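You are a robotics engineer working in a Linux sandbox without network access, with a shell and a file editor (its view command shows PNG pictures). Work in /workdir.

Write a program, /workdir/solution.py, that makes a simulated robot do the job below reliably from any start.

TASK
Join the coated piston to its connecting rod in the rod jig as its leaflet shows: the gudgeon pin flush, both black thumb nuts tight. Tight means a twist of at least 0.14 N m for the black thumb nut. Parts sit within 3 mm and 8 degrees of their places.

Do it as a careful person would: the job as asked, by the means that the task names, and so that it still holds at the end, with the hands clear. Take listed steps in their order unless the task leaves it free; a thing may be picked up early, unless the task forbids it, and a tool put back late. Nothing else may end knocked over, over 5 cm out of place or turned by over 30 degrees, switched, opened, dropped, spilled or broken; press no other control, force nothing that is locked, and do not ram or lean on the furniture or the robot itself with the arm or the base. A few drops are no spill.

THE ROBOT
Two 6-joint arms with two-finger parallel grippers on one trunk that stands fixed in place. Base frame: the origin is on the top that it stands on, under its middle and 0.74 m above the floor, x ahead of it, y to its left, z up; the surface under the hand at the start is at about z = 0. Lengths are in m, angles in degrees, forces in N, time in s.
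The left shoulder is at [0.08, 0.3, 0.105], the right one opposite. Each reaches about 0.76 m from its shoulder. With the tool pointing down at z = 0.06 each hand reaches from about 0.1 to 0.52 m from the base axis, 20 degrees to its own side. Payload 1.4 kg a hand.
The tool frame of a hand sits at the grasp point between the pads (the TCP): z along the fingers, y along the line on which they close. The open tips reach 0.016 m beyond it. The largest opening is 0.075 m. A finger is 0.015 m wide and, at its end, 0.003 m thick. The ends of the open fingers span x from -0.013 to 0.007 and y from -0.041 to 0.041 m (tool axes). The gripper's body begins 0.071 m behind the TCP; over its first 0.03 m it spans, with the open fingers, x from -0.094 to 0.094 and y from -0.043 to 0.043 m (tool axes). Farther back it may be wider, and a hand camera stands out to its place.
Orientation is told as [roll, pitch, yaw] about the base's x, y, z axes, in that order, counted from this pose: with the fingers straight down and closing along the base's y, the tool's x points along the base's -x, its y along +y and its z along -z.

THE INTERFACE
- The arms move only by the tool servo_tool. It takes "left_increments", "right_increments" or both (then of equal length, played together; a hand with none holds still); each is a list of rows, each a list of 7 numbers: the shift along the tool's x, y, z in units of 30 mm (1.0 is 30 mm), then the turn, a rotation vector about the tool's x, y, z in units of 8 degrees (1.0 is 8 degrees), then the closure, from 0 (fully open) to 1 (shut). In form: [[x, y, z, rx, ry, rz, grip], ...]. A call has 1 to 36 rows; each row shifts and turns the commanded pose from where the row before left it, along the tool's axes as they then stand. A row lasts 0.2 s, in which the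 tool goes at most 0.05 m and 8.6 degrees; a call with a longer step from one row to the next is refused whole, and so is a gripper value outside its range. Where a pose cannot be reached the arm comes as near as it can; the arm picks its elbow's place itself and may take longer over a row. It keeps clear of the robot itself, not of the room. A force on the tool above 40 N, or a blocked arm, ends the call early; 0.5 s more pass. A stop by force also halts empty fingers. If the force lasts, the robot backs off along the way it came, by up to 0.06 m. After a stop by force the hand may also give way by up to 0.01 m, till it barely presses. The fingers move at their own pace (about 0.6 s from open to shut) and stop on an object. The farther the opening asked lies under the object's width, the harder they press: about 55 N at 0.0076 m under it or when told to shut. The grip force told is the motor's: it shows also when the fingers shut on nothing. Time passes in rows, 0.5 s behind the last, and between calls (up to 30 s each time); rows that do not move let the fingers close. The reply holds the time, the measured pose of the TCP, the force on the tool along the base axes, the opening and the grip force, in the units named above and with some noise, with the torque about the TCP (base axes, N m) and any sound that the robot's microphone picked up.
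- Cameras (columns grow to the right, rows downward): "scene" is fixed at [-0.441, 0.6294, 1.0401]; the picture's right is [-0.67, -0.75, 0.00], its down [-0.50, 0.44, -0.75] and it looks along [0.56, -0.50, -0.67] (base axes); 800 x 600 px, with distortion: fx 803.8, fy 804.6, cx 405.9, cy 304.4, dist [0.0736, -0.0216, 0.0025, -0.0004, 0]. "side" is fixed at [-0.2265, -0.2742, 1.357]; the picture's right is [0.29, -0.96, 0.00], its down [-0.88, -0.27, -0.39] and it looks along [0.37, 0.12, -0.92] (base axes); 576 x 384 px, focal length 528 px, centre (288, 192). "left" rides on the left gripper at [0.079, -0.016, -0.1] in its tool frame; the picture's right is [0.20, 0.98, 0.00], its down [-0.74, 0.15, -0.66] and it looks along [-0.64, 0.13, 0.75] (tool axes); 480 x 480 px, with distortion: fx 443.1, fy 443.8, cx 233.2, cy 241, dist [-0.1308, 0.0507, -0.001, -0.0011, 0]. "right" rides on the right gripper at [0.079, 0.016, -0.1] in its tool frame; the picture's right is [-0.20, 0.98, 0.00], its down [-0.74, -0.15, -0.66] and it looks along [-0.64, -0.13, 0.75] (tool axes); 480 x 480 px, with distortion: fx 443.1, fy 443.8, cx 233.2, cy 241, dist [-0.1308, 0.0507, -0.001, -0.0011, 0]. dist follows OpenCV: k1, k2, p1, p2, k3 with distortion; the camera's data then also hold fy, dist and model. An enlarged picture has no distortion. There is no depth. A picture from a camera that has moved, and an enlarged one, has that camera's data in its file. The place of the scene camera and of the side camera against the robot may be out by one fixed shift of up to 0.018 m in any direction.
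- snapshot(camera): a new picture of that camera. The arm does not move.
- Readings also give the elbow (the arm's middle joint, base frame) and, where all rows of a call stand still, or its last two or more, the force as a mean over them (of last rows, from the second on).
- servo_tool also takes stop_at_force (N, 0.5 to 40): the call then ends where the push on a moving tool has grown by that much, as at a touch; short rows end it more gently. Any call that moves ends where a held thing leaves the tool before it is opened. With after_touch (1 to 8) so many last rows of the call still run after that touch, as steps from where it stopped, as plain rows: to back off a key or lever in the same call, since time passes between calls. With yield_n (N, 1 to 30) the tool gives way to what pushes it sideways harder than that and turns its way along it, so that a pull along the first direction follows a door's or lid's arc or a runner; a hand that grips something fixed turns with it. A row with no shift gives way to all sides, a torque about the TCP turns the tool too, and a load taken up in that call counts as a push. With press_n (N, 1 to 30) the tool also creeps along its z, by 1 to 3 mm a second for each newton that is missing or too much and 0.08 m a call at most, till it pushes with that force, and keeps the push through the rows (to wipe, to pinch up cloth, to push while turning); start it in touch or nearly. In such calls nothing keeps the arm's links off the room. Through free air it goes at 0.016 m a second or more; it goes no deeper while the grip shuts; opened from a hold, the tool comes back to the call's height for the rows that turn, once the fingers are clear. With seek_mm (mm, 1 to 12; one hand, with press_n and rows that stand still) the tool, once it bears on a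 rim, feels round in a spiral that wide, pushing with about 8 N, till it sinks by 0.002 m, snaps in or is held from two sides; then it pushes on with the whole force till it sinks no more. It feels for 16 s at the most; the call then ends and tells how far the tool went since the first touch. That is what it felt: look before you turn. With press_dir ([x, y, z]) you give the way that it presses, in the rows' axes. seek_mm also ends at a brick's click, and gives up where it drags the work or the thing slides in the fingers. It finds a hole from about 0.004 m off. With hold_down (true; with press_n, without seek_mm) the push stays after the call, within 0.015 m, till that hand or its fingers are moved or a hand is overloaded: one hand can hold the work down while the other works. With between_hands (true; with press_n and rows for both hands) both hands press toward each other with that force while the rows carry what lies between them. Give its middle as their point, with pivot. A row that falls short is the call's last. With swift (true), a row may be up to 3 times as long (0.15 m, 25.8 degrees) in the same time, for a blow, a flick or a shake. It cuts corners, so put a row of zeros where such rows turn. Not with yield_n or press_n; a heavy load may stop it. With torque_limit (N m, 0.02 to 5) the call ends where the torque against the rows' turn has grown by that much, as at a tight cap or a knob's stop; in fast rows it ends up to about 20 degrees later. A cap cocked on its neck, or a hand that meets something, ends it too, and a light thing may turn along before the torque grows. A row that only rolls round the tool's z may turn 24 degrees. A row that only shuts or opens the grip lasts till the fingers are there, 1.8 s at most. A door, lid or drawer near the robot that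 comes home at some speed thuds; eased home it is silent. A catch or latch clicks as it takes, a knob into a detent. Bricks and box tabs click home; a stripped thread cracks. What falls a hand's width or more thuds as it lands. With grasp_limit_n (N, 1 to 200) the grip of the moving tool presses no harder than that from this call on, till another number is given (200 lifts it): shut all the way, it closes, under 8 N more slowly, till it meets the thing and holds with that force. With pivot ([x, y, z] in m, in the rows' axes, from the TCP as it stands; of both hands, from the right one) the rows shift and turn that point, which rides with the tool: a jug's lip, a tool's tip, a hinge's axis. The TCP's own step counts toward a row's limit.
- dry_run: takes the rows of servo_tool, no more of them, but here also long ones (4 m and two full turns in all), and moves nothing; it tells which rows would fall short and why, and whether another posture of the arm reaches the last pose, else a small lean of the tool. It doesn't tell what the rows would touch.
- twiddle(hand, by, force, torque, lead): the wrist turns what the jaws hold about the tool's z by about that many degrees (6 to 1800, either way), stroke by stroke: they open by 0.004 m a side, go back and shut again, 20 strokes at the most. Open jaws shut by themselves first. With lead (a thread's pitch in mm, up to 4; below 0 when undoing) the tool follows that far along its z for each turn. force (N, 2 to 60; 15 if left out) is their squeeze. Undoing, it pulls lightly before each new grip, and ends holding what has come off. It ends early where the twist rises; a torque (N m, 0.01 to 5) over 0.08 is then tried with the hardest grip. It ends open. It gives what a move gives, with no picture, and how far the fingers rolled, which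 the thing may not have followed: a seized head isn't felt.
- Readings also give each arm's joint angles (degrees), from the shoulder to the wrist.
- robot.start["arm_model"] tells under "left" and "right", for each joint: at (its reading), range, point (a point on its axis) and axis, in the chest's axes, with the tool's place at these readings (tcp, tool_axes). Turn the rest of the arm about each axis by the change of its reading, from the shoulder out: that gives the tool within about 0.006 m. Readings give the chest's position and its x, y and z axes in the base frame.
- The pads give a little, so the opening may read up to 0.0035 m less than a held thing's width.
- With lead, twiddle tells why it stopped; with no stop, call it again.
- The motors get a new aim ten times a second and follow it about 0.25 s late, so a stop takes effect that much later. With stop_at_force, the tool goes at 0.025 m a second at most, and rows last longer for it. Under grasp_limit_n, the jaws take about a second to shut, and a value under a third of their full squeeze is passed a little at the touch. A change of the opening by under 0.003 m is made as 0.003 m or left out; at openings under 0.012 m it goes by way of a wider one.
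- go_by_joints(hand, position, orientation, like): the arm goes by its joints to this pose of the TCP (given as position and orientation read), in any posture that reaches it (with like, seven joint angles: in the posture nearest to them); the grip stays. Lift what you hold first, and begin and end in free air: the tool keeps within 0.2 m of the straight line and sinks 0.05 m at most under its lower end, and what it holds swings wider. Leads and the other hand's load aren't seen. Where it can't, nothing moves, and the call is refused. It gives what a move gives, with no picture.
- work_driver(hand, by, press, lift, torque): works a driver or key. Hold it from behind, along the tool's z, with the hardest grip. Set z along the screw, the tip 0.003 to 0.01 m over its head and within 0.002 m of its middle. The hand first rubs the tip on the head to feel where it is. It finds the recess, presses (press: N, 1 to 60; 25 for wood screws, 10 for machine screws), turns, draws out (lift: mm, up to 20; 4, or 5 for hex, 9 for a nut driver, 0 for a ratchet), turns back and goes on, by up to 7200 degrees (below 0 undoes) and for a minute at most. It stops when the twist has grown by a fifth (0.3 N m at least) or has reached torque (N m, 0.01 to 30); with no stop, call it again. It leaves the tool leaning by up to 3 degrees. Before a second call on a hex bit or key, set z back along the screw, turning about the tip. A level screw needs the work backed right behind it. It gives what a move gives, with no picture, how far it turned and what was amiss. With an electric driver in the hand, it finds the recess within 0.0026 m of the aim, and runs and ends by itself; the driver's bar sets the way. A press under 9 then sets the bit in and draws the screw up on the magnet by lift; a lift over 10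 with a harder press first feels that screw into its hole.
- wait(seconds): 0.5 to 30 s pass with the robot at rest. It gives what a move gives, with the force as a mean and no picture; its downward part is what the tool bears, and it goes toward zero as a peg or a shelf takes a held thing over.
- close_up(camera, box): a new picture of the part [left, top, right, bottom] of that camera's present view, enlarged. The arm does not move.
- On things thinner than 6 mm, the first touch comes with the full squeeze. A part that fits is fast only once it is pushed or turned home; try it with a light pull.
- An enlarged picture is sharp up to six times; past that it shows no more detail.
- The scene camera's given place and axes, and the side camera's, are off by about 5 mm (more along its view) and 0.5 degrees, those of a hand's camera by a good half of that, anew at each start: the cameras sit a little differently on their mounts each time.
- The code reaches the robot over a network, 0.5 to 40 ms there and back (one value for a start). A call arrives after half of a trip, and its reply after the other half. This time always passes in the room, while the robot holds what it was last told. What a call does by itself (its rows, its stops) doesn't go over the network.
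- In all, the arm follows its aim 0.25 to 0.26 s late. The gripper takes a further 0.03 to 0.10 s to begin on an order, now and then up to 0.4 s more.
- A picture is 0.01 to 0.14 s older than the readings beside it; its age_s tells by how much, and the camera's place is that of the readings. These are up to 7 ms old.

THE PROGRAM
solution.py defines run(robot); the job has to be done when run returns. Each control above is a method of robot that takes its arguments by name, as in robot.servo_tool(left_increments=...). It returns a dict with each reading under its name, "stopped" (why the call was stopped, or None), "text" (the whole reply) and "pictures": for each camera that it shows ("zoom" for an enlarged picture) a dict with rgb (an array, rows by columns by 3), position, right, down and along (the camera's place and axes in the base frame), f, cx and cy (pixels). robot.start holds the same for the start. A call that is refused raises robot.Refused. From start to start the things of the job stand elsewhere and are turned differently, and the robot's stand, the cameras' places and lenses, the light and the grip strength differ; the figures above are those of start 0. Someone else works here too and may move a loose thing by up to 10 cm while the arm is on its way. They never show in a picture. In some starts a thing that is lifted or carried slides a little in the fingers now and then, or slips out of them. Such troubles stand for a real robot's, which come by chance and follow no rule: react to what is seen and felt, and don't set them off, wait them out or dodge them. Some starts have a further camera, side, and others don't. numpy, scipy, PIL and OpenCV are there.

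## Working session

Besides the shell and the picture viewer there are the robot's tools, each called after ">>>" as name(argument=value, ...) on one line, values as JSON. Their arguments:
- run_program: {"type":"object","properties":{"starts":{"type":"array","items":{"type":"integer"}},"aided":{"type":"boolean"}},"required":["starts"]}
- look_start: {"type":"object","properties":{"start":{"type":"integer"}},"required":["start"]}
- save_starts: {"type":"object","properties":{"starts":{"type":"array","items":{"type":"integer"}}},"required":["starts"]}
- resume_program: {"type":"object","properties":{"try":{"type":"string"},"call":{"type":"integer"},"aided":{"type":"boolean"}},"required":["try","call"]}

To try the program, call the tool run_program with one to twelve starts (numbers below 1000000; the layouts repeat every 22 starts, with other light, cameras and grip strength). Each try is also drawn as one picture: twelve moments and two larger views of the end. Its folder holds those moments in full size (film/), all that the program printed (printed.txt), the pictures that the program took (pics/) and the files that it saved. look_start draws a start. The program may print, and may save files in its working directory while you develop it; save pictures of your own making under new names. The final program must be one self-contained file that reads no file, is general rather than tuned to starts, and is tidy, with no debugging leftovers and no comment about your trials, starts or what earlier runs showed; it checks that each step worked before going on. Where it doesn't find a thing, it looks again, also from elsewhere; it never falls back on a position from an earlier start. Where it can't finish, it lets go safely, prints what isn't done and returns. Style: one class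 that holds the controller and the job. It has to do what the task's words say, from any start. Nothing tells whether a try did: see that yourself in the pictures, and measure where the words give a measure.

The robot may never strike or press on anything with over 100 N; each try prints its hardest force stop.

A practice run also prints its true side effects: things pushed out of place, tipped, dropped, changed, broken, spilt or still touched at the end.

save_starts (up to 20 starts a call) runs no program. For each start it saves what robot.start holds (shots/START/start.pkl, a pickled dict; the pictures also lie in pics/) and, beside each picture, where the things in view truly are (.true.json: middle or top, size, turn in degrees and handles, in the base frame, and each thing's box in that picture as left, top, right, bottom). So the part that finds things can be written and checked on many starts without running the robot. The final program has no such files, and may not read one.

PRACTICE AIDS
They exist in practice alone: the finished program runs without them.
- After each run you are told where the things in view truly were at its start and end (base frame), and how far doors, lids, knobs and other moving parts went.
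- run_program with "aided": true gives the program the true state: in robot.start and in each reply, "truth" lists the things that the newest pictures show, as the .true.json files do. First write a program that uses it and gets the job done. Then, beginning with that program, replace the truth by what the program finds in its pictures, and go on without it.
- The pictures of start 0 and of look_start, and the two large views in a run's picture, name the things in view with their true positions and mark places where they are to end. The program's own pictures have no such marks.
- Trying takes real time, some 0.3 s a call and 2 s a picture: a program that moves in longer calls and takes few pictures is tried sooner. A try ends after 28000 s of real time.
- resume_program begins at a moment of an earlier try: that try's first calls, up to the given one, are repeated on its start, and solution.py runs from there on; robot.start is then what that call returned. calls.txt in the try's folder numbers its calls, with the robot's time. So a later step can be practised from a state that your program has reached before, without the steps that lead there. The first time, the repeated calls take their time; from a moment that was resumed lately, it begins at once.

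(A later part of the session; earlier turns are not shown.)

```bash
cd /workdir && cat src/f_move.py; cat src/j_job.py
```

```text
# ---------------------------------------------------------------- the job

class Trouble(Exception):
    """A step did not work."""


class PistonJob:
    def __init__(self, robot):
        self.robot, self.mishaps = robot, (Trouble, robot.Refused, ValueError)
        self.rng = np.random.default_rng(0)
        self.doubt = np.zeros((0, 0))
        self.arms = {hand: Record(slot=self.allot(ARM_DOUBT), errors=np.zeros(21), base=ARM_BASE[hand], command=None,
                                  grip=0.0, load=None, hold=None, misses=0, failures=[], sag=np.zeros(6), sides=np.zeros(6),
                                  breaks=np.array([BREAKS, BREAKS]))
                     for hand in HANDS}
        self.jig, *self.parts = (Record(slot=self.allot([0] * 6), kind=kind, shape=shape, pose=None, place=None)
                                 for kind, shape in [('jig', JIG)] + [(kind, SHAPES[kind]) for kind in PARTS])
        self.jig.place = np.eye(4)
        for thing in [self.jig, *self.parts]:
            thing.biases = {hand: Record(slot=self.allot([1] * 6), value=np.zeros(6), sight=EZ, count=1) for hand in HANDS}
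        self.placed = {'jig': self.jig}
        self.room, self.wood, self.lenses, self.hunches, self.tray_shown = {}, {}, {}, [], 0
        self.errand = None
        self.note(robot.start)
        for hand, arm in self.arms.items():
            arm.sighted = arm.read
            arm.given_mount = arm.mount = self.find_mount(hand)

    # ------------------------------------------------------------ readings and rows

    def note(self, reply):
        self.readings = reply
        for hand, arm in self.arms.items():
            arm.read = read_joints(reply, hand)
            arm.opening = reply[hand + '_grip_width']
            if arm.load:
                arm.load.pose = self.tool(hand) @ arm.hold
        return reply

    def joints(self, hand):
        return self.arms[hand].read + self.offsets(hand)

    def offsets(self, hand):
        arm = self.arms[hand]
        return arm.errors[OFFSETS] + arm.errors[PLAY] - BACKLASH * arm.sides

    def margin(self, hand, joints):
        return joint_margin(joints - self.offsets(hand))

    def tool(self, hand):
        return forward(self.arms[hand].base, self.joints(hand))

    def anchor(self, hand):
        """Makes sure that the commanded pose, from which rows count, is known."""
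        arm = self.arms[hand]
        if arm.command is None:
            aim = np.clip(arm.read + self.sag(hand, self.joints(hand)), JOINT_LOW, JOINT_HIGH)
            tool = forward(ARM_BASE[hand], aim)
            orientation = Rotation.from_matrix(tool[:3, :3] @ DOWN).as_euler('xyz', degrees=True)
            with suppress(self.robot.Refused):
                self.note(self.robot.go_by_joints(hand=hand, position=tool[:3, 3].tolist(), orientation=orientation.tolist(),
                                                  like=list(self.readings[hand + '_joint angles'])))
            arm.command = aim

    def rows(self, hand, start, aims):
        tools = forward(ARM_BASE[hand], np.array([start, *aims]))
        steps = inverse(tools[:-1]) @ tools[1:]
        return [[*(step[:3, 3] / 0.03).tolist(), *(rotation_vector(step) / DEG / 8).tolist(), self.arms[hand].grip]
                for step in steps]

    def play(self, hand, aims, **options):
        """Sends the arm through joint aims, given as readings; tells whether it ran them all."""
        arm = self.arms[hand]
        self.anchor(hand)
        path = [arm.command]
        for aim in np.clip(aims, JOINT_LOW, JOINT_HIGH):
            step = np.abs(self.rows(hand, path[-1], [aim])[0][:6])
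            count = int(max(np.linalg.norm(step[:3]) / 1.5, np.linalg.norm(step[3:]))) + 1
            path += list(np.linspace(path[-1], aim, count + 1)[1:])
        for first in range(1, len(path), 36):
            aims = path[first:first + 36]
            reply = self.note(self.robot.servo_tool(**{hand + '_increments': self.rows(hand, arm.command, aims)}, **options))
            arm.command = aims[-1]
            if reply['stopped'] or any('out of reach' in key for key in reply):
                arm.command = None
                return False
        return True

    def sag(self, hand, joints):
        """How much an arm's aims have to lie beyond where it is to rest: what its load needs and what has been learnt."""
        arm = self.arms[hand]
        if not arm.load:
            return arm.sag
        middle = carry(forward(arm.base, joints) @ arm.hold, arm.load.shape.middle)
        return arm.sag + KINDS[arm.load.kind].weight * joint_effects(arm.base, joints, middle)[2] / STIFFNESS

    def glide(self, hand, path, free=True, push=0, **options):
        """Follows a row of joint angles, leading each joint by its friction and a push; in free air it learns their sag."""
        arm, aims = self.arms[hand], []
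        last = self.joints(hand)
        for joints in path:
            moving = np.abs(joints - last) > 0.08 * DEG
            arm.sides, last = np.where(moving, np.sign(joints - last), arm.sides), np.where(moving, joints, last)
            trailing = np.abs(path[-1] - last) > 0.08 * DEG
            rest = joints - self.offsets(hand) + self.sag(hand, joints)
            aims.append(rest + push + arm.sides * np.where(moving | trailing, LAG, PRELOAD))
        goal = path[-1] - self.offsets(hand)
        if not self.play(hand, [*aims, aims[-1], aims[-1], rest + arm.sides * PRELOAD], **options):
            return False
        learning = 0.4 * moving * (free | (BREAKS == 0) & (len(path) == 1) & ~np.any(push))
        arm.sag = np.clip(arm.sag + learning * np.clip(goal - arm.read, -DEG, DEG), -MOST_SAG, MOST_SAG)
        return True

    def glide_afresh(self, hand, path):
        """Glides from a newly set command, so that the small errors of many rows don't add up."""
        self.arms[hand].command = None
        return self.glide(hand, path)

    def pulse(self, hand, wanted):
        """Breaks some joints loose for one small step, and learns from it how large a pulse that takes."""
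        arm = self.arms[hand]
        self.anchor(hand)
        before, sign, which = arm.read, np.sign(wanted), ((wanted < 0).astype(int), np.arange(6))
        rest = np.where(BREAKS, before + self.sag(hand, self.joints(hand)), arm.command)
        excess = wanted / PULSE_GAIN / np.hypot(1, PULSE_GROWTH * wanted)
        done = self.play(hand, [rest + sign * arm.breaks[which] + excess, rest + wanted / 2])
        moved = sign * (arm.read - before)
        least = np.where(moved < 0.04 * DEG, 0.1, -0.15) * BREAKS
        change = np.clip(0.5 * (np.abs(wanted) - moved) / PULSE_GAIN, least, 0.3 * BREAKS)
        arm.breaks[which] = np.clip(arm.breaks[which] + change * np.abs(sign), 0, 2.5 * BREAKS)
        return done

    def error(self, hand, goal, point, tolerance):
        """How far a point of the tool is from where a pose has it, in tolerances along and about the jig's axes."""
        return self.scales(tolerance) @ gap_at(point, self.tool(hand), goal)

    def scales(self, tolerance):
        return block_diag(*[self.jig.pose[:3, :3].T] * 2) / tolerance[:, None]

    def settle(self, hand, goal, point, tolerance, free=True, tries=20):
        """Brings the tool to a pose by pulses; tells whether it got there. It gives up where longer steps fall short."""
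        arm, held_up = self.arms[hand], 0
        learnt = arm.breaks.copy(), arm.sag
        for _ in range(tries):
            gap, start = self.error(hand, goal, point, tolerance), self.joints(hand)
            if np.linalg.norm(gap) < 1 or held_up > 2 * free:
                break
            wanted = steadiest_move(self.scales(tolerance) @ joint_effects(arm.base, start, point), gap)
            if np.abs(wanted).max() > DEG or np.abs(wanted[BREAKS == 0]).max() > 0.15 * DEG:
                wanted *= np.abs(wanted) > BREAKS / 3
                held_up += 3 * (not self.glide(hand, [start + wanted], free))
                held_up += np.abs(start + wanted - self.joints(hand)).max() > 0.8 * DEG
            else:
                held_up += 3 * (not self.pulse(hand, wanted * (BREAKS > 0)))
        there = np.linalg.norm(self.error(hand, goal, point, tolerance)) < 1
        if not there and (held_up > 2 or not free):
            arm.breaks, arm.sag = learnt
        return there

    def advance(self, hand, goal, point, tolerance, free, way, force):
        """Takes a short step along a way, with a force added if it sticks; tells whether the tool came on."""
        def left():
            return gap_at(point, self.tool(hand), goal)[:3] @ way

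        enough = max(1.2 * MM, left() - MM)
        self.settle(hand, goal, point, tolerance, free, 16 if free else 8)
        if left() > enough and force:
            push = force * way @ joint_effects(self.arms[hand].base, self.joints(hand), point)[:3] / STIFFNESS
            self.shift(hand, goal, 8 * MM, False, push)
        return left() < enough

    def straight(self, hand, goal, length):
        """Tool poses on the straight line to a goal, about a length apart."""
        start = self.tool(hand)
        twist = pose_twist(inverse(start) @ goal)
        count = int(np.linalg.norm(twist * FINE_WEIGHTS) / length) + 1
        return np.array([start @ twist_pose(twist * k / count) for k in range(1, count + 1)])

    def shift(self, hand, goal, length=4 * MM, free=True, push=0):
        """Glides on a straight line to a pose of the tool, about a length a row."""
        path = backward(self.arms[hand].base, self.straight(hand, goal, length))
        return (self.margin(hand, path) > -3).all() and self.glide(hand, path, free, push)

    def set_grip(self, hand, opening, **options):
        arm = self.arms[hand]
        self.anchor(hand)
        arm.grip = float(np.clip(1 - opening / WIDEST, 0, 1))
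        self.play(hand, [arm.command] * 3, **options)

    # ------------------------------------------------------------ keeping clear

    def bodies(self, hand):
        arm = self.arms[hand]
        return arm_bodies(hand, arm.base, self.joints(hand), arm.opening)

    def trunk(self):
        shift = np.mean([arm.errors[SHIFT] for arm in self.arms.values()], axis=0)
        return [(MAST, frame(shift))] + [(BASE_PLATE, arm.base) for arm in self.arms.values()]

    def things(self, *without):
        """The jig and the parts, as far as they have been found, as bodies."""
        return [(thing.shape, thing.pose) for thing in [self.jig, *self.parts]
                if thing.pose is not None and not any(thing is other for other in without)]

    def obstacles(self, hand, limit=0.03, without=(), others=None):
        """The distance field of what a hand keeps from; others stand for the other arm. The robot shies from itself."""
        mast, *plates = self.trunk()
        things = [*self.room.values(), *plates, *self.things(self.arms[hand].load, *without)]
        robot = [mast, *(self.bodies(OTHER[hand]) if others is None else others)]
        fields = (distance_field(body_points(things, 2 * MM), limit),
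                  distance_field(body_points(robot, 10 * MM), limit, SHYNESS))
        return lambda points, caution: np.minimum(*(field(points, caution) for field in fields))

    def clearance(self, hand, joints, obstacles, opening, close=False):
        """For each set of joint angles, how far the arm keeps from obstacles, the table and itself.

        Close to the work, the load is left out, the fingertips may come nearer to the table, and the room counts the
        less the farther it is from them."""
        arm = self.arms[hand]
        frames = link_frames(arm.base, np.nan_to_num(joints))
        bodies = hand_bodies(np.eye(4), opening) + [(CAMERA_BODY[hand], np.eye(4))]
        links = np.concatenate([carry(frames[k], points) for k, points in LINK_POINTS.items()], axis=1)
        if close:
            fine, coarse = body_points(bodies[:2], 3 * MM), body_points(bodies[:2], 4.5 * MM)
            groups = [(fine[fine[:, 2] > -8 * MM], 1), (coarse[coarse[:, 2] < -8 * MM], 1.6),
                      (body_points(bodies[2:], 8 * MM), 2.5)]
        else:
            bodies += [(arm.load.shape, arm.hold)] if arm.load else []
            groups = [(body_points(bodies, 14 * MM), 1)]
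        room = [np.linalg.norm(frames[4][:, :2, 3] - arm.base[:2, 3], axis=1) - 0.07]
        groups = [(carry(frames[-1], points), caution) for points, caution in groups]
        for points, caution in groups + [(links, 1 + 4 * close)]:
            room += [obstacles(points, caution).min(1), (points[..., 2].min(1) + close * 1.7 * MM) / caution]
        for link, length, radius in ((0, 0.14, 0.06), (1, 0.29, 0.055)):
            local = carry(inverse(frames[link]) @ frames[-1], body_points(bodies, 0.03))
            local[..., 2] -= np.clip(local[..., 2], 0, length)
            room.append(np.linalg.norm(local, axis=2).min(1) - radius)
        return np.min(room, axis=0)

    def route(self, hand, goal, margin):
        """A clear way through the air to some joint angles, as joint angles in short steps, or None."""
        start, opening, obstacles = self.joints(hand), self.arms[hand].opening, self.obstacles(hand)
        ends = np.array([start, goal])
        room = self.clearance(hand, ends, obstacles, opening)
        tight = room - 0.2 * np.abs(room) - MM

        def clear(joints):
            away = np.abs((joints[:, None] - ends) * LEVERS).sum(2)
            needed = np.minimum((tight + 0.1 * away).min(1), margin)
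            return (self.clearance(hand, joints, obstacles, opening) >= needed)

        nodes, refused = ends, []
        for spread in (0, 8, 15, 25, 40):
            shares = self.rng.choice([0, 0, 0.25, 0.5, 0.75, 1, 1], (4 * spread, 1))
            lifts = self.rng.uniform(0, 1, (4 * spread, 6)) * [0, -1.5, -1, 1, 0, 0]
            new = start + shares * (goal - start) + spread * DEG * (lifts + self.rng.normal(0, 0.5, lifts.shape))
            new = new[self.margin(hand, new) > 2]
            nodes = np.r_[nodes, new[clear(new)]] if len(new) else nodes
            lengths = np.linalg.norm((nodes[:, None] - nodes) * LEVERS, axis=2) + 0.01
            for _ in range(60):
                for a, b in refused:
                    lengths[a, b] = lengths[b, a] = 0
                before = dijkstra(lengths, indices=1, return_predecessors=True)[1]
                if before[0] < 0:
                    break
                legs, a = {}, 0
                while a != 1:
                    legs[a, before[a]] = joint_steps(nodes[a], nodes[before[a]], 0.02)
                    a = before[a]
                blocked = [leg for leg, steps in legs.items() if not clear(steps).all()]
                if not blocked:
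                    return np.concatenate([joint_steps(nodes[a], nodes[b], 0.06) for a, b in legs])
                refused += blocked
        return None

    def travel(self, hand, goal):
        if np.abs(goal - self.joints(hand)).max() < 1.5 * DEG:
            return True
        for margin in (0.025, 0.025, 0.015, 0.008):
            path = self.route(hand, goal, margin)
            if path is not None and self.glide_afresh(hand, path):
                return True
        return False

    def viewpoints(self, hand, point, distances, elevations, count=1500, others=None):
        """Joint angles from which the hand's camera has a point in clear view, above the fingers."""
        arm = self.arms[hand]
        angles = np.c_[self.rng.uniform(-180, 180, count), 90 - self.rng.uniform(*elevations, count),
                       self.rng.uniform(-180, 180, count)]
        cameras = np.tile(np.eye(4), (count, 1, 1))
        cameras[:, :3, :3] = Rotation.from_euler('ZYZ', angles, degrees=True).as_matrix() @ DOWN
        cameras[:, :3, 3] = point - cameras[:, :3, 2] * self.rng.uniform(*distances, (count, 1))
        joints = backward(arm.base, cameras @ turned(EX, -11) @ inverse(arm.mount))
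        joints = joints[self.margin(hand, joints) > 5]
        return joints[self.clearance(hand, joints, self.obstacles(hand, others=others), arm.opening) > 0.025]

    def go_over(self, ways):
        """Looks again at a step that is done, and mends it if later work has disturbed it; tells whether it holds."""
        part = self.placed.pop(ways[0].name)
        self.jostle(part, 0.5)
        part.place = None
        if part.kind != 'pin':
            self.inspect(part, ways[0].gates[-1])
        return self.do(ways)

    def go_over_last(self):
        """Goes over the step that was done last, unless a loose part lies in the jig; tells whether the work can go on."""
        last = [ways for ways in STEPS if ways[0].name == list(self.placed)[-1]]
        return not last or any(self.in_jig(part) for part in self.loose()) or self.go_over(last[0])

    def let_go(self):
        for _ in range(ATTEMPTS):
            try:
                return self.empty_hands()
            except self.mishaps as trouble:
                print('In letting go: %s.' % trouble)

    def run(self):
        """Carries out the leaflet's steps in order, then goes over the first nut and the pin once more."""
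        steps = {ways[0].name: ways for ways in STEPS}
        tasks = [(self.do, ways) for ways in STEPS] + [(self.go_over, steps[name]) for name in ('near nut', 'gudgeon pin')]
        try:
            self.survey()
            while tasks and tasks[0][0](tasks[0][1]):
                tasks.pop(0)
                for arm in self.arms.values():
                    arm.failures = []
        except self.mishaps as trouble:
            print('Giving up: %s.' % trouble)
        self.let_go()
        left = ', '.join(dict.fromkeys(ways[0].name for _, ways in tasks))
        print('Not done: %s.' % left if left else 'The piston is on its rod: the pin is flush and both nuts are tight.')
```

```bash
cd /workdir && cat src/b_things.py | sed -n 1,270p; cat off.py; cat sub.py; cat dev8.py
```

```text
# ---------------------------------------------------------------- the things of the job

PLATE, CUP_FLOOR, BORE, ROD_LENGTH, CAP_BLOCK = 8.4, 2.25, 29.35, 73.35, 15.7
STUD, STUD_LENGTH, PIN_END = 28.0, 29.3, 24.3


def jig_mesh():
    solids = [block(-74.35, 74.35, -59.45, 59.45, 0, PLATE), tube(29.4, 33.9, PLATE, PLATE + 3.1, sides=48)]
    for a in (1, -1):
        solids.append(block(a * 37.8, a * 48.75, -13.35, 13.35, PLATE, PLATE + 93.75))
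        for b in (1, -1):
            lip = [(8.45, 76.2), (13.35, 76.2), (13.35, 94.15), (10.75, 94.15), (8.45, 90.1)]
            solids += [prism([(b * y, PLATE + z) for y, z in lip], a * 33.05, a * 37.8, 'x'),
                       tube(2, 4.9, PLATE, PLATE + 2, at=(a * 62.85, b * 47.85, 0), sides=16)]
    return mesh(*solids)


def piston_mesh():
    profile = [(0, 0), *((25.8, z) for z in (0, 18.25, 20.5, 38.45, 41.15, 45.7)), (23.8, 45.7), (21, 40), (21, 8), (0, 8)]
    points, faces = lathe(profile, sides=48)
    flat = np.isin(np.arange(len(points)) % len(profile), (3, 4))
    points[flat, 1] = np.clip(points[flat, 1], -23.85 * MM, 23.85 * MM)
    solids = [(points, faces)]
    solids += [tube(24.8, 25.82, *groove, sides=48) for groove in ((6.4, 7.8), (11.2, 12.35), (15.45, 17.15))]
    for a in (1, -1):
        solids += [block(-12.7, 12.7, a * 8.25, a * 19.8, 8, 40.45),
                   tube(0, 8.4, a * 8.2, a * 23.9, axis='y', at=(0, 0, BORE))]
    return mesh(*solids)


def rod_mesh():
    solids = [tube(8.55, 11.6, -7.65, 7.65, axis='y'), prism([(-5.75, 9.9), (5.75, 9.9), (11, 52.5), (-11, 52.5)], -1, 1),
              tube(16.65, 23, -7.85, 7.85, axis='y', at=(0, 0, ROD_LENGTH), arc=(180, 360))]
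    for a in (1, -1):
        solids += [prism([(a * 6.75, 8.4), (a * 12.05, 52.5), (a * 9.05, 52.5), (a * 3.85, 9.4)], -5.65, 5.65),
                   block(a * 17.45, a * 36.65, -7.7, 7.7, ROD_LENGTH - 21.4, ROD_LENGTH - 0.05),
                   tube(0, 2.5, ROD_LENGTH - 1, ROD_LENGTH + STUD_LENGTH, at=(a * STUD, 0, 0), sides=16)]
    return mesh(*solids)


def cap_mesh():
    solids = [tube(16.85, 22.3, -7.9, 7.9, axis='y', arc=(0, 180))]
    for a in (1, -1):
        solids += [block(a * 20.5, a * 36.9, -7.75, 7.75, 0.05, CAP_BLOCK),
                   tube(0, 3.05, 1, CAP_BLOCK + 0.05, at=(a * STUD, 0, 0), sides=16)]
    return mesh(*solids)


def flanged(inner, outer, rim, inside, outside):
    return [(inner, -outside), (rim, -outside), (rim, -inside), (outer, -inside),
            (outer, inside), (rim, inside), (rim, outside), (inner, outside)]


JIG = jig_mesh()
POSTS = mesh(block(33, 50, -14, 14, 0, 104), block(-50, -33, -14, 14, 0, 104))
SHAPES = dict(
    cup=mesh(lathe([(0, 0), (29, 0), (29, 13.75), (26.55, 13.75), (26.55, CUP_FLOOR), (0, CUP_FLOOR)], sides=48)),
    piston=piston_mesh(),
    rod=rod_mesh(),
    pin=mesh(lathe([(4.6, -PIN_END), (6.85, -PIN_END), (8, -22.8), (8, 22.8), (6.85, PIN_END), (4.6, PIN_END)], axis='y'),
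             gloss=2.5),
    shell=mesh(lathe(flanged(13.8, 16.45, 19.5, 8.4, 10.4), axis='y', arc=(180, 360))),
    spool=mesh(lathe(flanged(0, 13.6, 16.05, 11.1, 15.25), axis='y')),
    cap=cap_mesh(),
    nut=mesh(lathe([(2.8, 0), (5.05, 0), (5.05, 8.65), (9.95, 8.65), (9.95, 18.55), (9.1, 19.6), (2.8, 19.6)])))

UPRIGHT, OVERTURNED, ON_FACE = np.eye(4), turned(EY, 180), turned(EX, 90)
ON_EDGE, ON_SKIRT = turned(EY, 65), [ON_FACE @ turned(EZ, roll) for roll in range(0, 180, 30)]
FLAT, LEANING = np.array([0.01, 0.01, 0.01, 0.03, 0.03, 0.2]), np.array([0.01, 0.01, 0.01, 0.2, 0.2, 0.2])

# The turns that leave a part the same.
TWO_WAYS = np.array([UPRIGHT, turned(EZ, 180)])
ROUND_Z = np.array([turned(EZ, angle) for angle in range(0, 360, 15)])
ROUND_Y = np.array([way @ turned(EY, angle) for way in TWO_WAYS for angle in range(0, 360, 10)])

# For each kind of part: its colour, its symmetry, the turns that it usually and rarely lies in, how flat it lies, its
# weight and the squeeze that it is held with (N), its play when in place, and where it can be held: a point (mm), the
# fingers' line and the width.
KINDS = dict(
    cup=Record(colour='red', alike=ROUND_Z, rests=[UPRIGHT], rare=[OVERTURNED, ON_FACE], slack=FLAT, weight=0.1, squeeze=10,
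               play=spread((0.3, 0.3, 0.2), (0.15, 0.15, 1)), grips=[((0, 0, 12), EY, 58.5)]),
    piston=Record(colour='grey', alike=TWO_WAYS, rests=[UPRIGHT], rare=[OVERTURNED, *ON_SKIRT], slack=FLAT, weight=1.2,
                  squeeze=50, play=spread((0.8, 0.8, 0.3), (0.2, 0.2, 3)),
                  grips=[((0, 0, 41.6), (x, 1, 0), 51.5) for x in (-0.42, -0.33, 0.33, 0.42)]),
    rod=Record(colour='grey', alike=TWO_WAYS, rests=[ON_FACE], rare=[ON_EDGE], slack=FLAT, weight=2.1, squeeze=50,
               play=spread((0.7, 0.9, 0.4), (1, 0.6, 1.5)),
               grips=[((0, 0, z), EX, 23) for z in (30, 36, 41.5)] + [((0, 0, 91), EX, 61.5)]),
    pin=Record(colour='white', alike=ROUND_Y, rests=[UPRIGHT], rare=[ON_FACE], slack=LEANING, weight=0.5, squeeze=40,
               play=spread((0.8, 1.5, 0.4), (0.6, 1, 2)), grips=[((0, 18, 0), EX, 16)]),
    shell=Record(colour='copper', alike=TWO_WAYS, rests=[UPRIGHT, OVERTURNED], rare=[ON_FACE], slack=LEANING, weight=0.1,
                 squeeze=14, play=spread((0.6, 1.2, 0.5), (1.5, 3, 2)),
                 grips=[((x, 0, z), EY, 21) for x, z in ((0, -18), (9, -15), (15.5, -7))]),
    spool=Record(colour='white', alike=ROUND_Y, rests=[UPRIGHT], rare=[ON_FACE], slack=LEANING, weight=0.3, squeeze=14,
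                 play=spread((0.6, 1.3, 0.5), (1.5, 1, 2)), grips=[((0, 0, 0), EY, 30.5)]),
    cap=Record(colour='grey', alike=TWO_WAYS, rests=[UPRIGHT], rare=[OVERTURNED, ON_FACE], slack=FLAT, weight=1.1,
               squeeze=35, play=spread((0.7, 1.2, 0.5), (1.5, 0.8, 1.5)),
               grips=[((x, 0, z), EY, 16) for x, z in ((0, 21), (28, 11))]),
    nut=Record(colour='black', alike=ROUND_Z, rests=[UPRIGHT], rare=[OVERTURNED, ON_FACE], slack=LEANING, weight=0.1,
               squeeze=20, play=spread((0.8, 1.2, 0.7), (1.5, 1.5, 1)), grips=[((0, 0, 14), EY, 20)]))
# Poorer grips, for moving a part on the table when it is hemmed in or has fallen over.
SPARE_GRIPS = dict(cup=[((0, 0, 4), EY, 58.5)], rod=[((24, 0, 67), EY, 15.5)], pin=[((0, 0, 0), EY, 49)],
                   piston=[((0, 0, z), rest[0, :3], 51.5) for z in (5, 30, 41.6) for rest in ON_SKIRT],
                   shell=[((0, 9.4, -0.5), EX, 39)], spool=[((0, 13, 0), EX, 32)],
                   cap=[((0, 7.9, 18.0), EZ, 6.3)], nut=[((0, 0, 9.8), EZ, 19.6)])
# How many degrees from a rest, and if need be how many mm above the table, a part may be let go.
LEANS = dict(cup=14, piston=20, rod=14, pin=20, shell=20, spool=20, cap=26, nut=13)
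FALLS = dict(shell=(0, 8), cap=(0, 6))
PARTS = ('cup', 'piston', 'rod', 'shell', 'shell', 'spool', 'cap', 'pin', 'nut', 'nut')


def gate(mate, contact, lead, millimetres, degrees):
    return Record(mate=mate, contact=contact * MM, lead=lead * MM, fit=spread(millimetres, degrees))


def step(name, kind, place, run, gates, drop=1, ways=(EZ,), back=BACK_OFF):
    return [Record(name=name, kind=kind, place=place, way=way, run=run * MM, drop=drop * MM, back=back,
                   gates=[Record(point=-each.lead * way @ place[:3, :3], **vars(each)) for each in gates]) for way in ways]


def above(height, aside=0):
    return frame((aside * MM, 0, height * MM))


# The leaflet's steps, each with its ways. A part's place is given in the jig's axes. It comes in along a way (the run,
# mm) and is let go the drop (mm) short of its place. At a gate, so many mm short of its place, it meets a close fit with
# a mate: there a point that leads it by so many mm has to be lined up within so many mm and degrees, in the jig's axes.
CUP_SEAT = PLATE + 0.4
SMALL_END = CUP_SEAT + CUP_FLOOR + BORE
BIG_END = SMALL_END + ROD_LENGTH
STUD_GATE = gate('rod', STUD_LENGTH - CAP_BLOCK, 0, (0.4, 0.4, 0.8), (2, 2, 6))
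STEPS = [step('cup', 'cup', above(CUP_SEAT), 101, [gate('jig', 2.7, 0, (0.4, 0.4, 0.8), (0.8, 0.8, 6))], 0.3),
         step('piston', 'piston', above(CUP_SEAT + CUP_FLOOR), 99, [gate('cup', 11.5, 0, (0.5, 0.5, 0.8), 0.9)]),
         step('rod', 'rod', above(SMALL_END), 50,
              [gate('piston', 22.7, 11, (1.2, 0.4, 0.8), 1.1), gate('jig', 10.3, -52, (0.4, 0.7, 0.8), 0.8),
               gate('piston', 3.3, 11, (2.5, 0.35, 0.8), (1, 1.5, 2))]),
         step('gudgeon pin', 'pin', above(SMALL_END), 65,
              [gate('piston', 48.2, PIN_END, (0.6, 1, 0.6), (0.9, 6, 0.9))], 20, (EY, -EY)),
         step('lower shell', 'shell', above(BIG_END - 0.5), 56, [gate('rod', 10.8, 10, (1, 0.3, 0.8), (1, 1.5, 0.7))]),
         step('journal', 'spool', above(BIG_END - 1), 52, [gate('lower shell', 8.8, 0, (1, 0.35, 0.8), (0.9, 6, 0.9))]),
         step('upper shell', 'shell', above(BIG_END - 0.4) @ OVERTURNED, 38,
              [gate('journal', 8, 0, (1, 0.35, 0.8), (1, 1.5, 0.9))], 4),
         step('cap', 'cap', above(BIG_END), 42,
              [gate('rod', STUD_LENGTH, 0, (0.35, 0.35, 0.8), (0.8, 0.6, 0.5)),
               gate('upper shell', 8.7, 0, (0.8, 0.35, 0.8), (1.2, 1, 1))], 4),
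         step('near nut', 'nut', above(BIG_END + CAP_BLOCK, -STUD), 23, [STUD_GATE], 7, back=6 * MM),
         step('far nut', 'nut', above(BIG_END + CAP_BLOCK, STUD), 23, [STUD_GATE], 7, back=6 * MM)]

# The mates that tell only where they are, and whose turn they share. The bearing's parts are centred on the rod before
# they are let go, so that their plays don't add up.
GUIDES = dict(cup='jig', shell='rod', spool='rod')
CENTRING = Record(mate='rod', contact=0, point=np.zeros(3), fit=spread((2, 0.25, 2), (2, 6, 2)))
PUSH_GATE = Record(mate='piston', point=np.zeros(3), fit=spread((1, 0.4, 1), (0.8, 2, 3)))
FLUSH, NEARLY_FLUSH, PUSH_OPENING = 0.7 * MM, 5.5 * MM, 13 * MM
CIRCLE = np.array([turned(EY, angle)[:3, 0] for angle in range(0, 360, 9)])
SHOVE, HARDEST_SHOVE = 2, 10
NUT_OPENING, OVER_NUT, THREAD_START = 30 * MM, 18 * MM, 5 * MM
NUT_SQUEEZE, STROKES, TIGHT = 35, 40, 0.25
ATTEMPTS, LEGS = 9, 5
HOVER, ENTERED = 1.5 * MM, 1.2 * MM
NUDGES = [np.array(signs) * size for size in (1.5, 3)
          for signs in ((0, 0, 0), (0, 0, 0), (1, 1, 1), (-1, -1, -1), (1, -1, -1), (-1, 1, 1))]


def on_table(shape, turn, spot=(0, 0), height=0.0):
    """The pose of a shape that lies in some turn with its middle over a spot."""
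    middle = carry(turn, shape.middle)
    return frame((spot[0] - middle[0], spot[1] - middle[1], height - carry(turn, shape.points)[:, 2].min())) @ turn


def nearest_up(kind, rests, pose):
    """Of the directions of a part that point up in some rests, the one that does so most nearly in a pose."""
    ups = np.concatenate([(rest @ KINDS[kind].alike)[:, 2, :3] for rest in rests]) @ pose[:3, :3].T
    return ups[np.argmax(ups[:, 2])]


def lies_as_usual(kind, pose):
    return nearest_up(kind, KINDS[kind].rests, pose)[2] > 0.8


def tipped(kind, pose, rests, most):
    """A part's pose on the table, tipped toward the nearest of some rests by some degrees at most."""
    shape, up = SHAPES[kind], nearest_up(kind, rests, pose)
    turn = turned(np.cross(up, EZ) / (np.hypot(*up[:2]) + 1e-9), min(angle_between(up, EZ), most))
    return on_table(shape, turn @ frame(axes=pose[:3, :3]), carry(pose, shape.middle), carry(pose, shape.points)[:, 2].min())


def release_pose(kind, pose, former):
    """How a part that lay in a former pose is let go so that it tips into a pose. A shell rolls off its tip."""
    if kind == 'shell' and pose[2, 2] > 0.9 and former[2, 2] < -0.9:
        return on_table(SHAPES[kind], frame(axes=pose[:3, :3]) @ turned(EY, 98), pose[:2, 3])
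    return tipped(kind, pose, [former], LEANS[kind])


def pinch_width(shape, tool, width):
    """The opening at which the fingers, opened round a width, meet a shape, with 1.5 mm to spare round them."""
    x, y, z = carry(inverse(tool), cloud(shape, 2 * MM)).T
    depth, back, front, _, _, outer = (np.array(FINGER)[::-1] * MM).T
    inside = np.min([x - np.interp(z, depth, back), np.interp(z, depth, front) - x, depth[-1] - z,
                     width / 2 + 2 * PICK_GAP + np.interp(z, depth, outer) - np.abs(y)], axis=0)
    return 2 * np.abs(y[inside > -1.5 * MM]).max() if z.min() > -0.055 else np.inf


@cache
def grasps(kind, spare=False):
    """The ways to hold a kind of part: the tool's poses in its axes, the widths and how good each hold is."""
    found, tried = [], set()
    grips = [(*grip, 0) for grip in KINDS[kind].grips] + [(*grip, 4) for grip in SPARE_GRIPS.get(kind, []) * spare]
    for (point, line, width, penalty), side in product(grips, (1, -1)):
        y = side * unit(np.array(line, float))
        z = -EY if y[2] else -EZ
        level = frame(np.array(point) * MM, np.c_[np.cross(y, z), y, z])
        for tilt in range(0, 360, 5):
            centred = level @ turned(EY, tilt)
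            alike = [tuple(each.ravel()) for each in (KINDS[kind].alike @ centred).round(4)]
            if alike[0] in tried:
                continue
            tried.update(alike)
            for bite, back in product((2.3, 3.8, 5.3, 7.3, 11), (0, 2.5)):
                tool = centred @ frame((back * MM, 0, (bite - FINGER[0][0]) * MM))
                pinch = pinch_width(SHAPES[kind], tool, width * MM)
                if pinch < (width + 3) * MM:
                    merit = np.interp(bite, (2, 5, 11), (2, 6, 7)) + 0.05 * back * (bite - 4) - penalty
                    found.append((tool, pinch, merit))
    return Record(**dict(zip(('tools', 'widths', 'merits'), map(np.array, zip(*found)))))


def nut_grasp(tilt):
    """The tool's pose in a nut's axes, with the fingers on all of its knurl and tilted about the line between them."""
    return frame((0, 0, 14 * MM), DOWN) @ turned(EY, tilt) @ frame((4 * MM, 0, (6 - FINGER[0][0]) * MM))


NUT_TILTS = np.arange(-25, 26, 5)
NUT_GRASPS = Record(tools=np.array([nut_grasp(tilt) for tilt in NUT_TILTS]), widths=np.full(len(NUT_TILTS), 20 * MM),
                    merits=6 - np.abs(NUT_TILTS) / 10)


def setting_grasps(kind):
    return NUT_GRASPS if kind == 'nut' else grasps(kind)


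@cache
def pushes():
    """The ways in which the fingertips can stand against the pin's end, astride its hole, in the form of grasps."""
    tips, found = body_points(hand_bodies(np.eye(4), PUSH_OPENING)[:2], MM), []
    for slant, side in product(range(0, 75, 5), (90, -90)):
        tool = turned(EX, 90 + slant) @ turned(EZ, side)
        _, y, z = carry(tool, tips).T
        touching = frame((0, PIN_END * MM - y.min(), -z[y < y.min() + 0.3 * MM].mean()))
        found.append((touching @ tool, PUSH_OPENING, 6 - slant / 30))
    return Record(**dict(zip(('tools', 'widths', 'merits'), map(np.array, zip(*found)))))


# What else stands on the bench: the leaflet and the tray, and in the jig's axes the trolley, the wall and other work.
SLOPE = unit(np.array([147, 0, 258]))
LEAFLET = mesh(prism([(0, 0), (147, 258), (149, 258), (2, 0)], -206, 206))
LEAFLET_ROOM = mesh(prism([(-8, 0), (139, 262), (155, 262), (8, 0)], -213, 213))
TRAY_HEIGHT = 7
TRAY = mesh(block(-35.2, 35.2, -100.6, 100.6, 0, TRAY_HEIGHT))
FURNITURE = mesh(block(-400, 380, -700, -345, -20, 155), block(-60, 90, -530, -450, 0, 205),
                 block(-450, -310, -560, -420, 0, 420), block(370, 380, -600, 750, 0, 600),
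                 block(-130, 175, 345, 600, 0, 50), prism([(175, 0), (370, 0), (323, 260)], 350, 750))
LEAFLET_ZONE = mesh(prism([(175, 0), (370, 0), (323, 260)], -350, 350))
WORK_AREA = mesh(block(-280, 290, -345, 335, 0, 45))
# offline access to a checkpoint: from off import *; j=ck(14,0,'survey')
import sys; sys.path.insert(0,'/workdir')
from solution import *
from showp import grid
import solution
solution.LOG=sys.stdout
def rundir(run,start): return glob.glob('/workdir/runs/%03d_start%d*'%(run,start))[0] if not glob.glob('/workdir/runs/%03d_start%d'%(run,start)) else '/workdir/runs/%03d_start%d'%(run,start)
def ck(run,start,name):
    d=UK(open(rundir(run,start)+'/ck_%s.pkl'%name,'rb')).load(); s=Dev.__new__(Dev); vars(s).update(d['job']); s.patch()
    for a in s.arms.values():
        if not hasattr(a,'sag'): a.sag=np.zeros(6); a.sides=np.zeros(6); a.breaks=np.array([BREAKS,BREAKS])
    return s
def getview(run,start,n):
    d=UK(open(rundir(run,start)+'/v/%03d.pkl'%n,'rb')).load(); v=Record(**d); v.rgb=cv2.imdecode(d['png'],1); v.tones=cv2.GaussianBlur(np.log(v.rgb.astype(np.float32)+25),(0,0),.8); v.responses={}; return v
def draw(v,plain=False,spacing=7):
    img=v.rgb.copy()
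    if not plain:
        B=[(sh,v.pose@T) for k,r,s,sh,T in v.drawn]
        for (k,r,s,sh,T),b in zip(v.drawn,B):
            P,A=visible_edges(v,[b],[x for x in v.things if not(x[0] is sh and np.linalg.norm(x[1][:3,3]-b[1][:3,3])<.01 and angle_between(x[1][:3,2],b[1][:3,2])<90)],spacing)
            for u,w in project(v,P): cv2.circle(img,(int(u*16),int(w*16)),12,(0,255,0) if r else (255,0,0),-1,cv2.LINE_AA,4)
    return img
if __name__=='__main__':
    a=sys.argv; plain='-p' in a; a=[x for x in a if x!='-p']; run,cols,size=map(int,a[1:4]); ims=[];lab=[]
    for x in a[4:]:
        st,ns=x.split(':')
        for n in ns.split(','): ims.append(draw(getview(run,int(st),int(n)),plain)); lab.append('%s:%s'%(st,n))
    grid(ims,cols,size,labels=lab)
def sub(f,a,b):
    f='/workdir/'+(f if '.' in f else 'src/'+f+'.py'); s=open(f).read(); assert s.count(a)>=1,(f,a); open(f,'w').write(s.replace(a,b))
def cut(f,a,b,new):
    f='/workdir/'+(f if '.' in f else 'src/'+f+'.py'); s=open(f).read(); i=s.index(a); j=s.index(b,i+1) if b else len(s); open(f,'w').write(s[:i]+new+s[j:])
class Dev8(Dev):
    def survey(s):
        super().survey(); log('missing',[p.kind for p in s.missing()],list(s.room),s.room['leaflet'][0] is LEAFLET_ROOM); s.save('survey')
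    def do(s,ways):
        ok=super().do(ways); log('STEP',ways[0].name,ok,'t',s.readings['time_s'],s.state()); s.save(ways[0].name); return ok
    def go_over(s,ways): s.step=ways[0]; s.gate=None; log('GOOVER'); return super().go_over(ways)
@guarded
def run(robot,box):
    j=Dev8(Proxy(robot)); box.append(j); j.run()
```

```bash
cd /workdir && cat src/b_arm.py; grep -n "TROUBLE\|PICK\|STEP" runs/050_start538961/log.txt | tail -30; ls runs/050_start538961 | head -40
```

```text
# ---------------------------------------------------------------- the arms

HANDS = ('left', 'right')
OTHER = {'left': 'right', 'right': 'left'}
WIDEST = 0.075
ARM_BASE = {'left': frame((0.06, 0.3, 0)), 'right': frame((0.06, -0.3, 0))}
SHOULDER, UPPER_ARM, FOREARM, WRIST = np.array([[20, 0, 105], [0, 0, 264], [245, 0, 60], [74, 0, 0]]) * MM
FLANGE_TO_TOOL = frame((166.3 * MM, 0, -44 * MM), rotation(90 * DEG * EY))
JOINT_AXES = (2, 1, 1, 1, 2, 0)
JOINT_LOW = np.array([-147, -87, -87, -88, -87, -117]) * DEG
JOINT_HIGH = np.array([147, 117, 84, 88, 87, 117]) * DEG
LEVERS = np.array([0.35, 0.4, 0.35, 0.25, 0.18, 0.13])

# The joints' friction: how far they trail when they move, how large a pulse breaks them loose (the first and the last
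# rebound from pulses), how much of the excess they then go, how that grows with the step, and how unevenly they go.
# The first joint has some backlash, which a slight push keeps on one side.
LAG = np.array([0.4, 1.05, 1.0, 0.7, 0.6, 0.55]) * DEG
BREAKS = np.array([0, 1.45, 1.3, 0.9, 0.7, 0]) * DEG
PULSE_GAIN = 0.45
PULSE_GROWTH = np.array([0, 1.1, 0.9, 0, 0, 0]) / DEG
JUMPS = np.array([0.25, 0.17, 0.17, 0.12, 0.06, 0.4]) * DEG
BACKLASH = np.array([0.15, 0, 0, 0, 0, 0]) * DEG
PRELOAD = np.array([0.2, 0, 0, 0, 0, 0]) * DEG
MOST_SAG = np.array([0.9, 1, 1.2, 1.5, 1, 1]) * DEG
STIFFNESS = np.array([80, 80, 80, 12, 12, 12])
JOINT_SETS = np.array(list(product((0, 1), repeat=6)))[1:]

BACK_OFF, LIFT, PICK_GAP, RELEASE_GAP = np.array([45, 40, 5, 3]) * MM
ROOMS = np.array([2, 1.2, 0.7]) * MM
SHYNESS, BERTH = 16 * MM, 5 * MM

# What sightings teach about an arm: its joints' offsets and their play, its base's shift and its camera's mount.
OFFSETS, PLAY, SHIFT, MOUNT = slice(0, 6), slice(6, 12), slice(12, 15), slice(15, 21)
ARM_DOUBT = np.r_[np.array([2, 1, 1, 4, 1.5, 1.5]) * DEG, [0.25 * DEG] * 6, 0.02, 0.02, 0.001,
                  [0.4 * MM] * 3, [0.3 * DEG] * 3]
PARKED = np.array([0, -15, -5, 80, 0, 0]) * DEG


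def link_frames(base, joints):
    """The frames of the six links and of the tool, for any array of joint angles."""
    joints = np.asarray(joints)
    pose, frames = base, []
    for k, origin in enumerate((np.zeros(3), SHOULDER, UPPER_ARM, FOREARM, WRIST, np.zeros(3))):
        step = np.tile(frame(origin), joints.shape[:-1] + (1, 1))
        a, b = (JOINT_AXES[k] + 1) % 3, (JOINT_AXES[k] + 2) % 3
        step[..., a, a] = step[..., b, b] = np.cos(joints[..., k])
        step[..., b, a] = np.sin(joints[..., k])
        step[..., a, b] = -step[..., b, a]
        pose = pose @ step
        frames.append(pose)
    return frames + [pose @ FLANGE_TO_TOOL]


def forward(base, joints):
    return link_frames(base, joints)[-1]


def backward(base, tools):
    """The joint angles, elbow up, for any array of tool poses; not numbers where out of reach."""
    flange = inverse(base) @ tools @ inverse(FLANGE_TO_TOOL)
    x, y, z = np.moveaxis(flange[..., :3, 3], -1, 0)
    turn = np.arctan2(y, x)
    cos, sin = np.cos(turn)[..., None], np.sin(turn)[..., None]
    ahead = cos * flange[..., 0, :3] + sin * flange[..., 1, :3]
    aside = cos * flange[..., 1, :3] - sin * flange[..., 0, :3]
    pitch = np.arctan2(-flange[..., 2, 0], ahead[..., 0])
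    out = np.hypot(x, y) - SHOULDER[0] - WRIST[0] * np.cos(pitch)
    up = z - SHOULDER[2] + WRIST[0] * np.sin(pitch)
    upper, fore, span = UPPER_ARM[2], np.linalg.norm(FOREARM), np.hypot(out, up)
    with np.errstate(invalid='ignore'):
        shoulder = np.arctan2(out, up) - np.arccos((span ** 2 + upper ** 2 - fore ** 2) / (2 * span * upper))
    slope = np.arctan2(upper * np.cos(shoulder) - up, out - upper * np.sin(shoulder))
    slope += np.arctan2(FOREARM[2], FOREARM[0])
    return np.stack([turn, shoulder, slope - shoulder, pitch - slope, np.arcsin(np.clip(aside[..., 0], -1, 1)),
                     np.arctan2(-aside[..., 2], aside[..., 1])], axis=-1)


def joint_margin(joints):
    """Degrees to the nearest end of a joint's range; a stretched elbow counts as one."""
    margins = np.minimum(joints - JOINT_LOW, JOINT_HIGH - joints) / DEG
    return np.nan_to_num(np.minimum(margins.min(-1), joints[..., 2] / DEG + 60), nan=-99)


def joint_effects(base, joints, point):
    """How a point of the hand moves and turns for each joint: a column of six for each."""
    frames = link_frames(base, joints)
    axes = np.array([frames[k][:3, JOINT_AXES[k]] for k in range(6)])
    return np.c_[np.cross(axes, point - np.array([each[:3, 3] for each in frames[:6]])), axes].T


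def read_tool(readings, hand):
    axes = Rotation.from_euler('xyz', readings[hand + '_orientation'], degrees=True).as_matrix()
    return frame(readings[hand + '_position'], axes @ DOWN)


def read_joints(readings, hand):
    """The joint angles that agree best with their own rounded readings and with those of the tool's pose."""
    side = 1 if hand == 'right' else -1
    joints = (np.delete(readings[hand + '_joint angles'], 2) - [0, 0, 90, 0, 90, 0]) * [side, 1, 1, 1, -side, side] * DEG
    tool, noise = forward(ARM_BASE[hand], joints), spread(0.1, 0.04)
    effects = joint_effects(ARM_BASE[hand], joints, tool[:3, 3]) / noise[:, None]
    gap = gap_at(tool[:3, 3], tool, read_tool(readings, hand)) / noise
    return joints + np.linalg.solve(effects.T @ effects + np.eye(6) / (0.032 * DEG) ** 2, effects.T @ gap)


def steadiest_move(effects, gap):
    """The move that closes a gap, given in tolerances, with those joints whose jumps disturb it least."""
    options = effects * JOINT_SETS[:, None]
    normal = options.swapaxes(1, 2) @ options + np.eye(6) / (4 * DEG) ** 2
    moves = np.linalg.solve(normal, options.swapaxes(1, 2) @ gap[:, None])
    left = np.linalg.norm(gap - (options @ moves)[..., 0], axis=1)
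    noise = JOINT_SETS * (JUMPS + 0.25 * np.minimum(np.abs(moves[..., 0]), DEG)) * np.linalg.norm(effects, axis=0)
    return moves[np.argmin(np.sum(noise ** 2, axis=1) + left ** 2 + 100 * np.maximum(left - 0.7, 0)), :, 0]


def backed(tools, length):
    """Tool poses drawn back: upward in the plane between the fingers, unless they lean far."""
    moved, upward = np.array(tools), EZ - tools[..., 2:3, 1] * tools[..., :3, 1]
    moved[..., :3, 3] += length * np.where(tools[..., 2:3, 2] < -0.89, upward, -tools[..., :3, 2])
    return moved


def joint_steps(start, goal, length):
    """Joint angles from start to goal, in steps that move the hand by about a length."""
    count = int(np.abs((goal - start) * LEVERS).sum() / length) + 1
    return np.linspace(start, goal, count + 1)[1:]
127:PICK rod RELAY right 16.5 at [355.73   2.55   7.76] tilts [10, 10] tcp [ 0.   12.01 27.88] z [ 0.   -0.98  0.17] x [ 0.   -0.17 -0.98] way None cpu 63
142:PICK rod rod left 17.6 at [233.22 -54.8    7.51] tilts [0, 89] tcp [ 0.  10.7 88.5] z [ 0. -1.  0.] x [ 0. -0. -1.] way [0. 0. 1.] cpu 64
239:STEP rod True t 685.9 
245:PICK pin gudgeon pin right 17.6 at [ 421.57 -326.54    8.26] tilts [5, 29] tcp [-5.35 18.    9.27] z [ 0.5   0.   -0.87] x [ 0. -1. -0.] way [0. 1. 0.] cpu 105
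350:STEP gudgeon pin True t 900.5 
357:PICK shell lower shell right 19.1 at [ 425.91 -391.02   19.52] tilts [14, 13] tcp [-20.17   0.     0.76] z [ 0.26 -0.   -0.97] x [-0.97  0.   -0.26] way [0. 0. 1.] cpu 140
409:STEP lower shell True t 993.9 
418:PICK spool RELAY right 17.9 at [ 117.27 -417.95   16.11] tilts [0, 0] tcp [ 0.  15.5  5. ] z [ 0.  0. -1.] x [0. 1. 0.] way None cpu 161
433:PICK spool journal right 21.5 at [271.78   1.74  16.11] tilts [0, 17] tcp [-4.06  0.    3.84] z [ 0.34  0.   -0.94] x [-0.94  0.   -0.34] way [0. 0. 1.] cpu 164
479:STEP journal True t 1127.1 
488:PICK shell upper shell right 14.0 at [ 321.76 -380.94    0.07] tilts [14, 12] tcp [  5.57   0.   -29.14] z [-0.26  0.    0.97] x [0.97 0.   0.26] way [0. 0. 1.] cpu 176
531:STEP upper shell True t 1223.9 
542:PICK cap RELAY right 17.7 at [ 144.75 -311.48    0.16] tilts [20, 19] tcp [-29.31   0.    21.91] z [ 0.34 -0.   -0.94] x [ 0.94 -0.    0.34] way None cpu 196
545:TROUBLE the cap does not lie as it seemed to
550:TROUBLE no way was found to take the cap
568:STEP upper shell True t 1305.3 
579:PICK cap RELAY right 15.1 at [ 140.9  -309.96    0.27] tilts [19, 19] tcp [31.66  0.   21.05] z [-0.34  0.   -0.94] x [-0.94  0.    0.34] way None cpu 218
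582:TROUBLE the cap does not lie as it seemed to
587:TROUBLE no way was found to take the cap
593:PICK cap RELAY right 15.8 at [ 141.26 -312.91    0.14] tilts [20, 19] tcp [-31.66   0.    21.05] z [ 0.34 -0.   -0.94] x [ 0.94 -0.    0.34] way None cpu 232
596:TROUBLE the cap does not lie as it seemed to
610:STEP upper shell True t 1399.8 
621:TROUBLE no way was found to take the cap
627:PICK cap RELAY right 17.3 at [ 144.63 -311.03    0.21] tilts [19, 19] tcp [29.31  0.   21.91] z [-0.34  0.   -0.94] x [-0.94  0.    0.34] way None cpu 248
630:TROUBLE the cap does not lie as it seemed to
635:TROUBLE no way was found to take the cap
650:STEP upper shell True t 1469.5 
661:PICK cap RELAY right 18.0 at [ 145.07 -310.15    0.28] tilts [19, 19] tcp [29.31  0.   21.91] z [-0.34  0.   -0.94] x [-0.94  0.    0.34] way None cpu 265
664:TROUBLE the cap does not lie as it seemed to
665:STEP cap False t 1492.4 
calls.txt
ck_cap.pkl
ck_cup.pkl
ck_gudgeon_pin.pkl
ck_journal.pkl
ck_lower_shell.pkl
ck_piston.pkl
ck_rod.pkl
ck_survey.pkl
ck_upper_shell.pkl
film
film.png
log.txt
pics
printed.txt
pulses.pkl
solution.py
v
```

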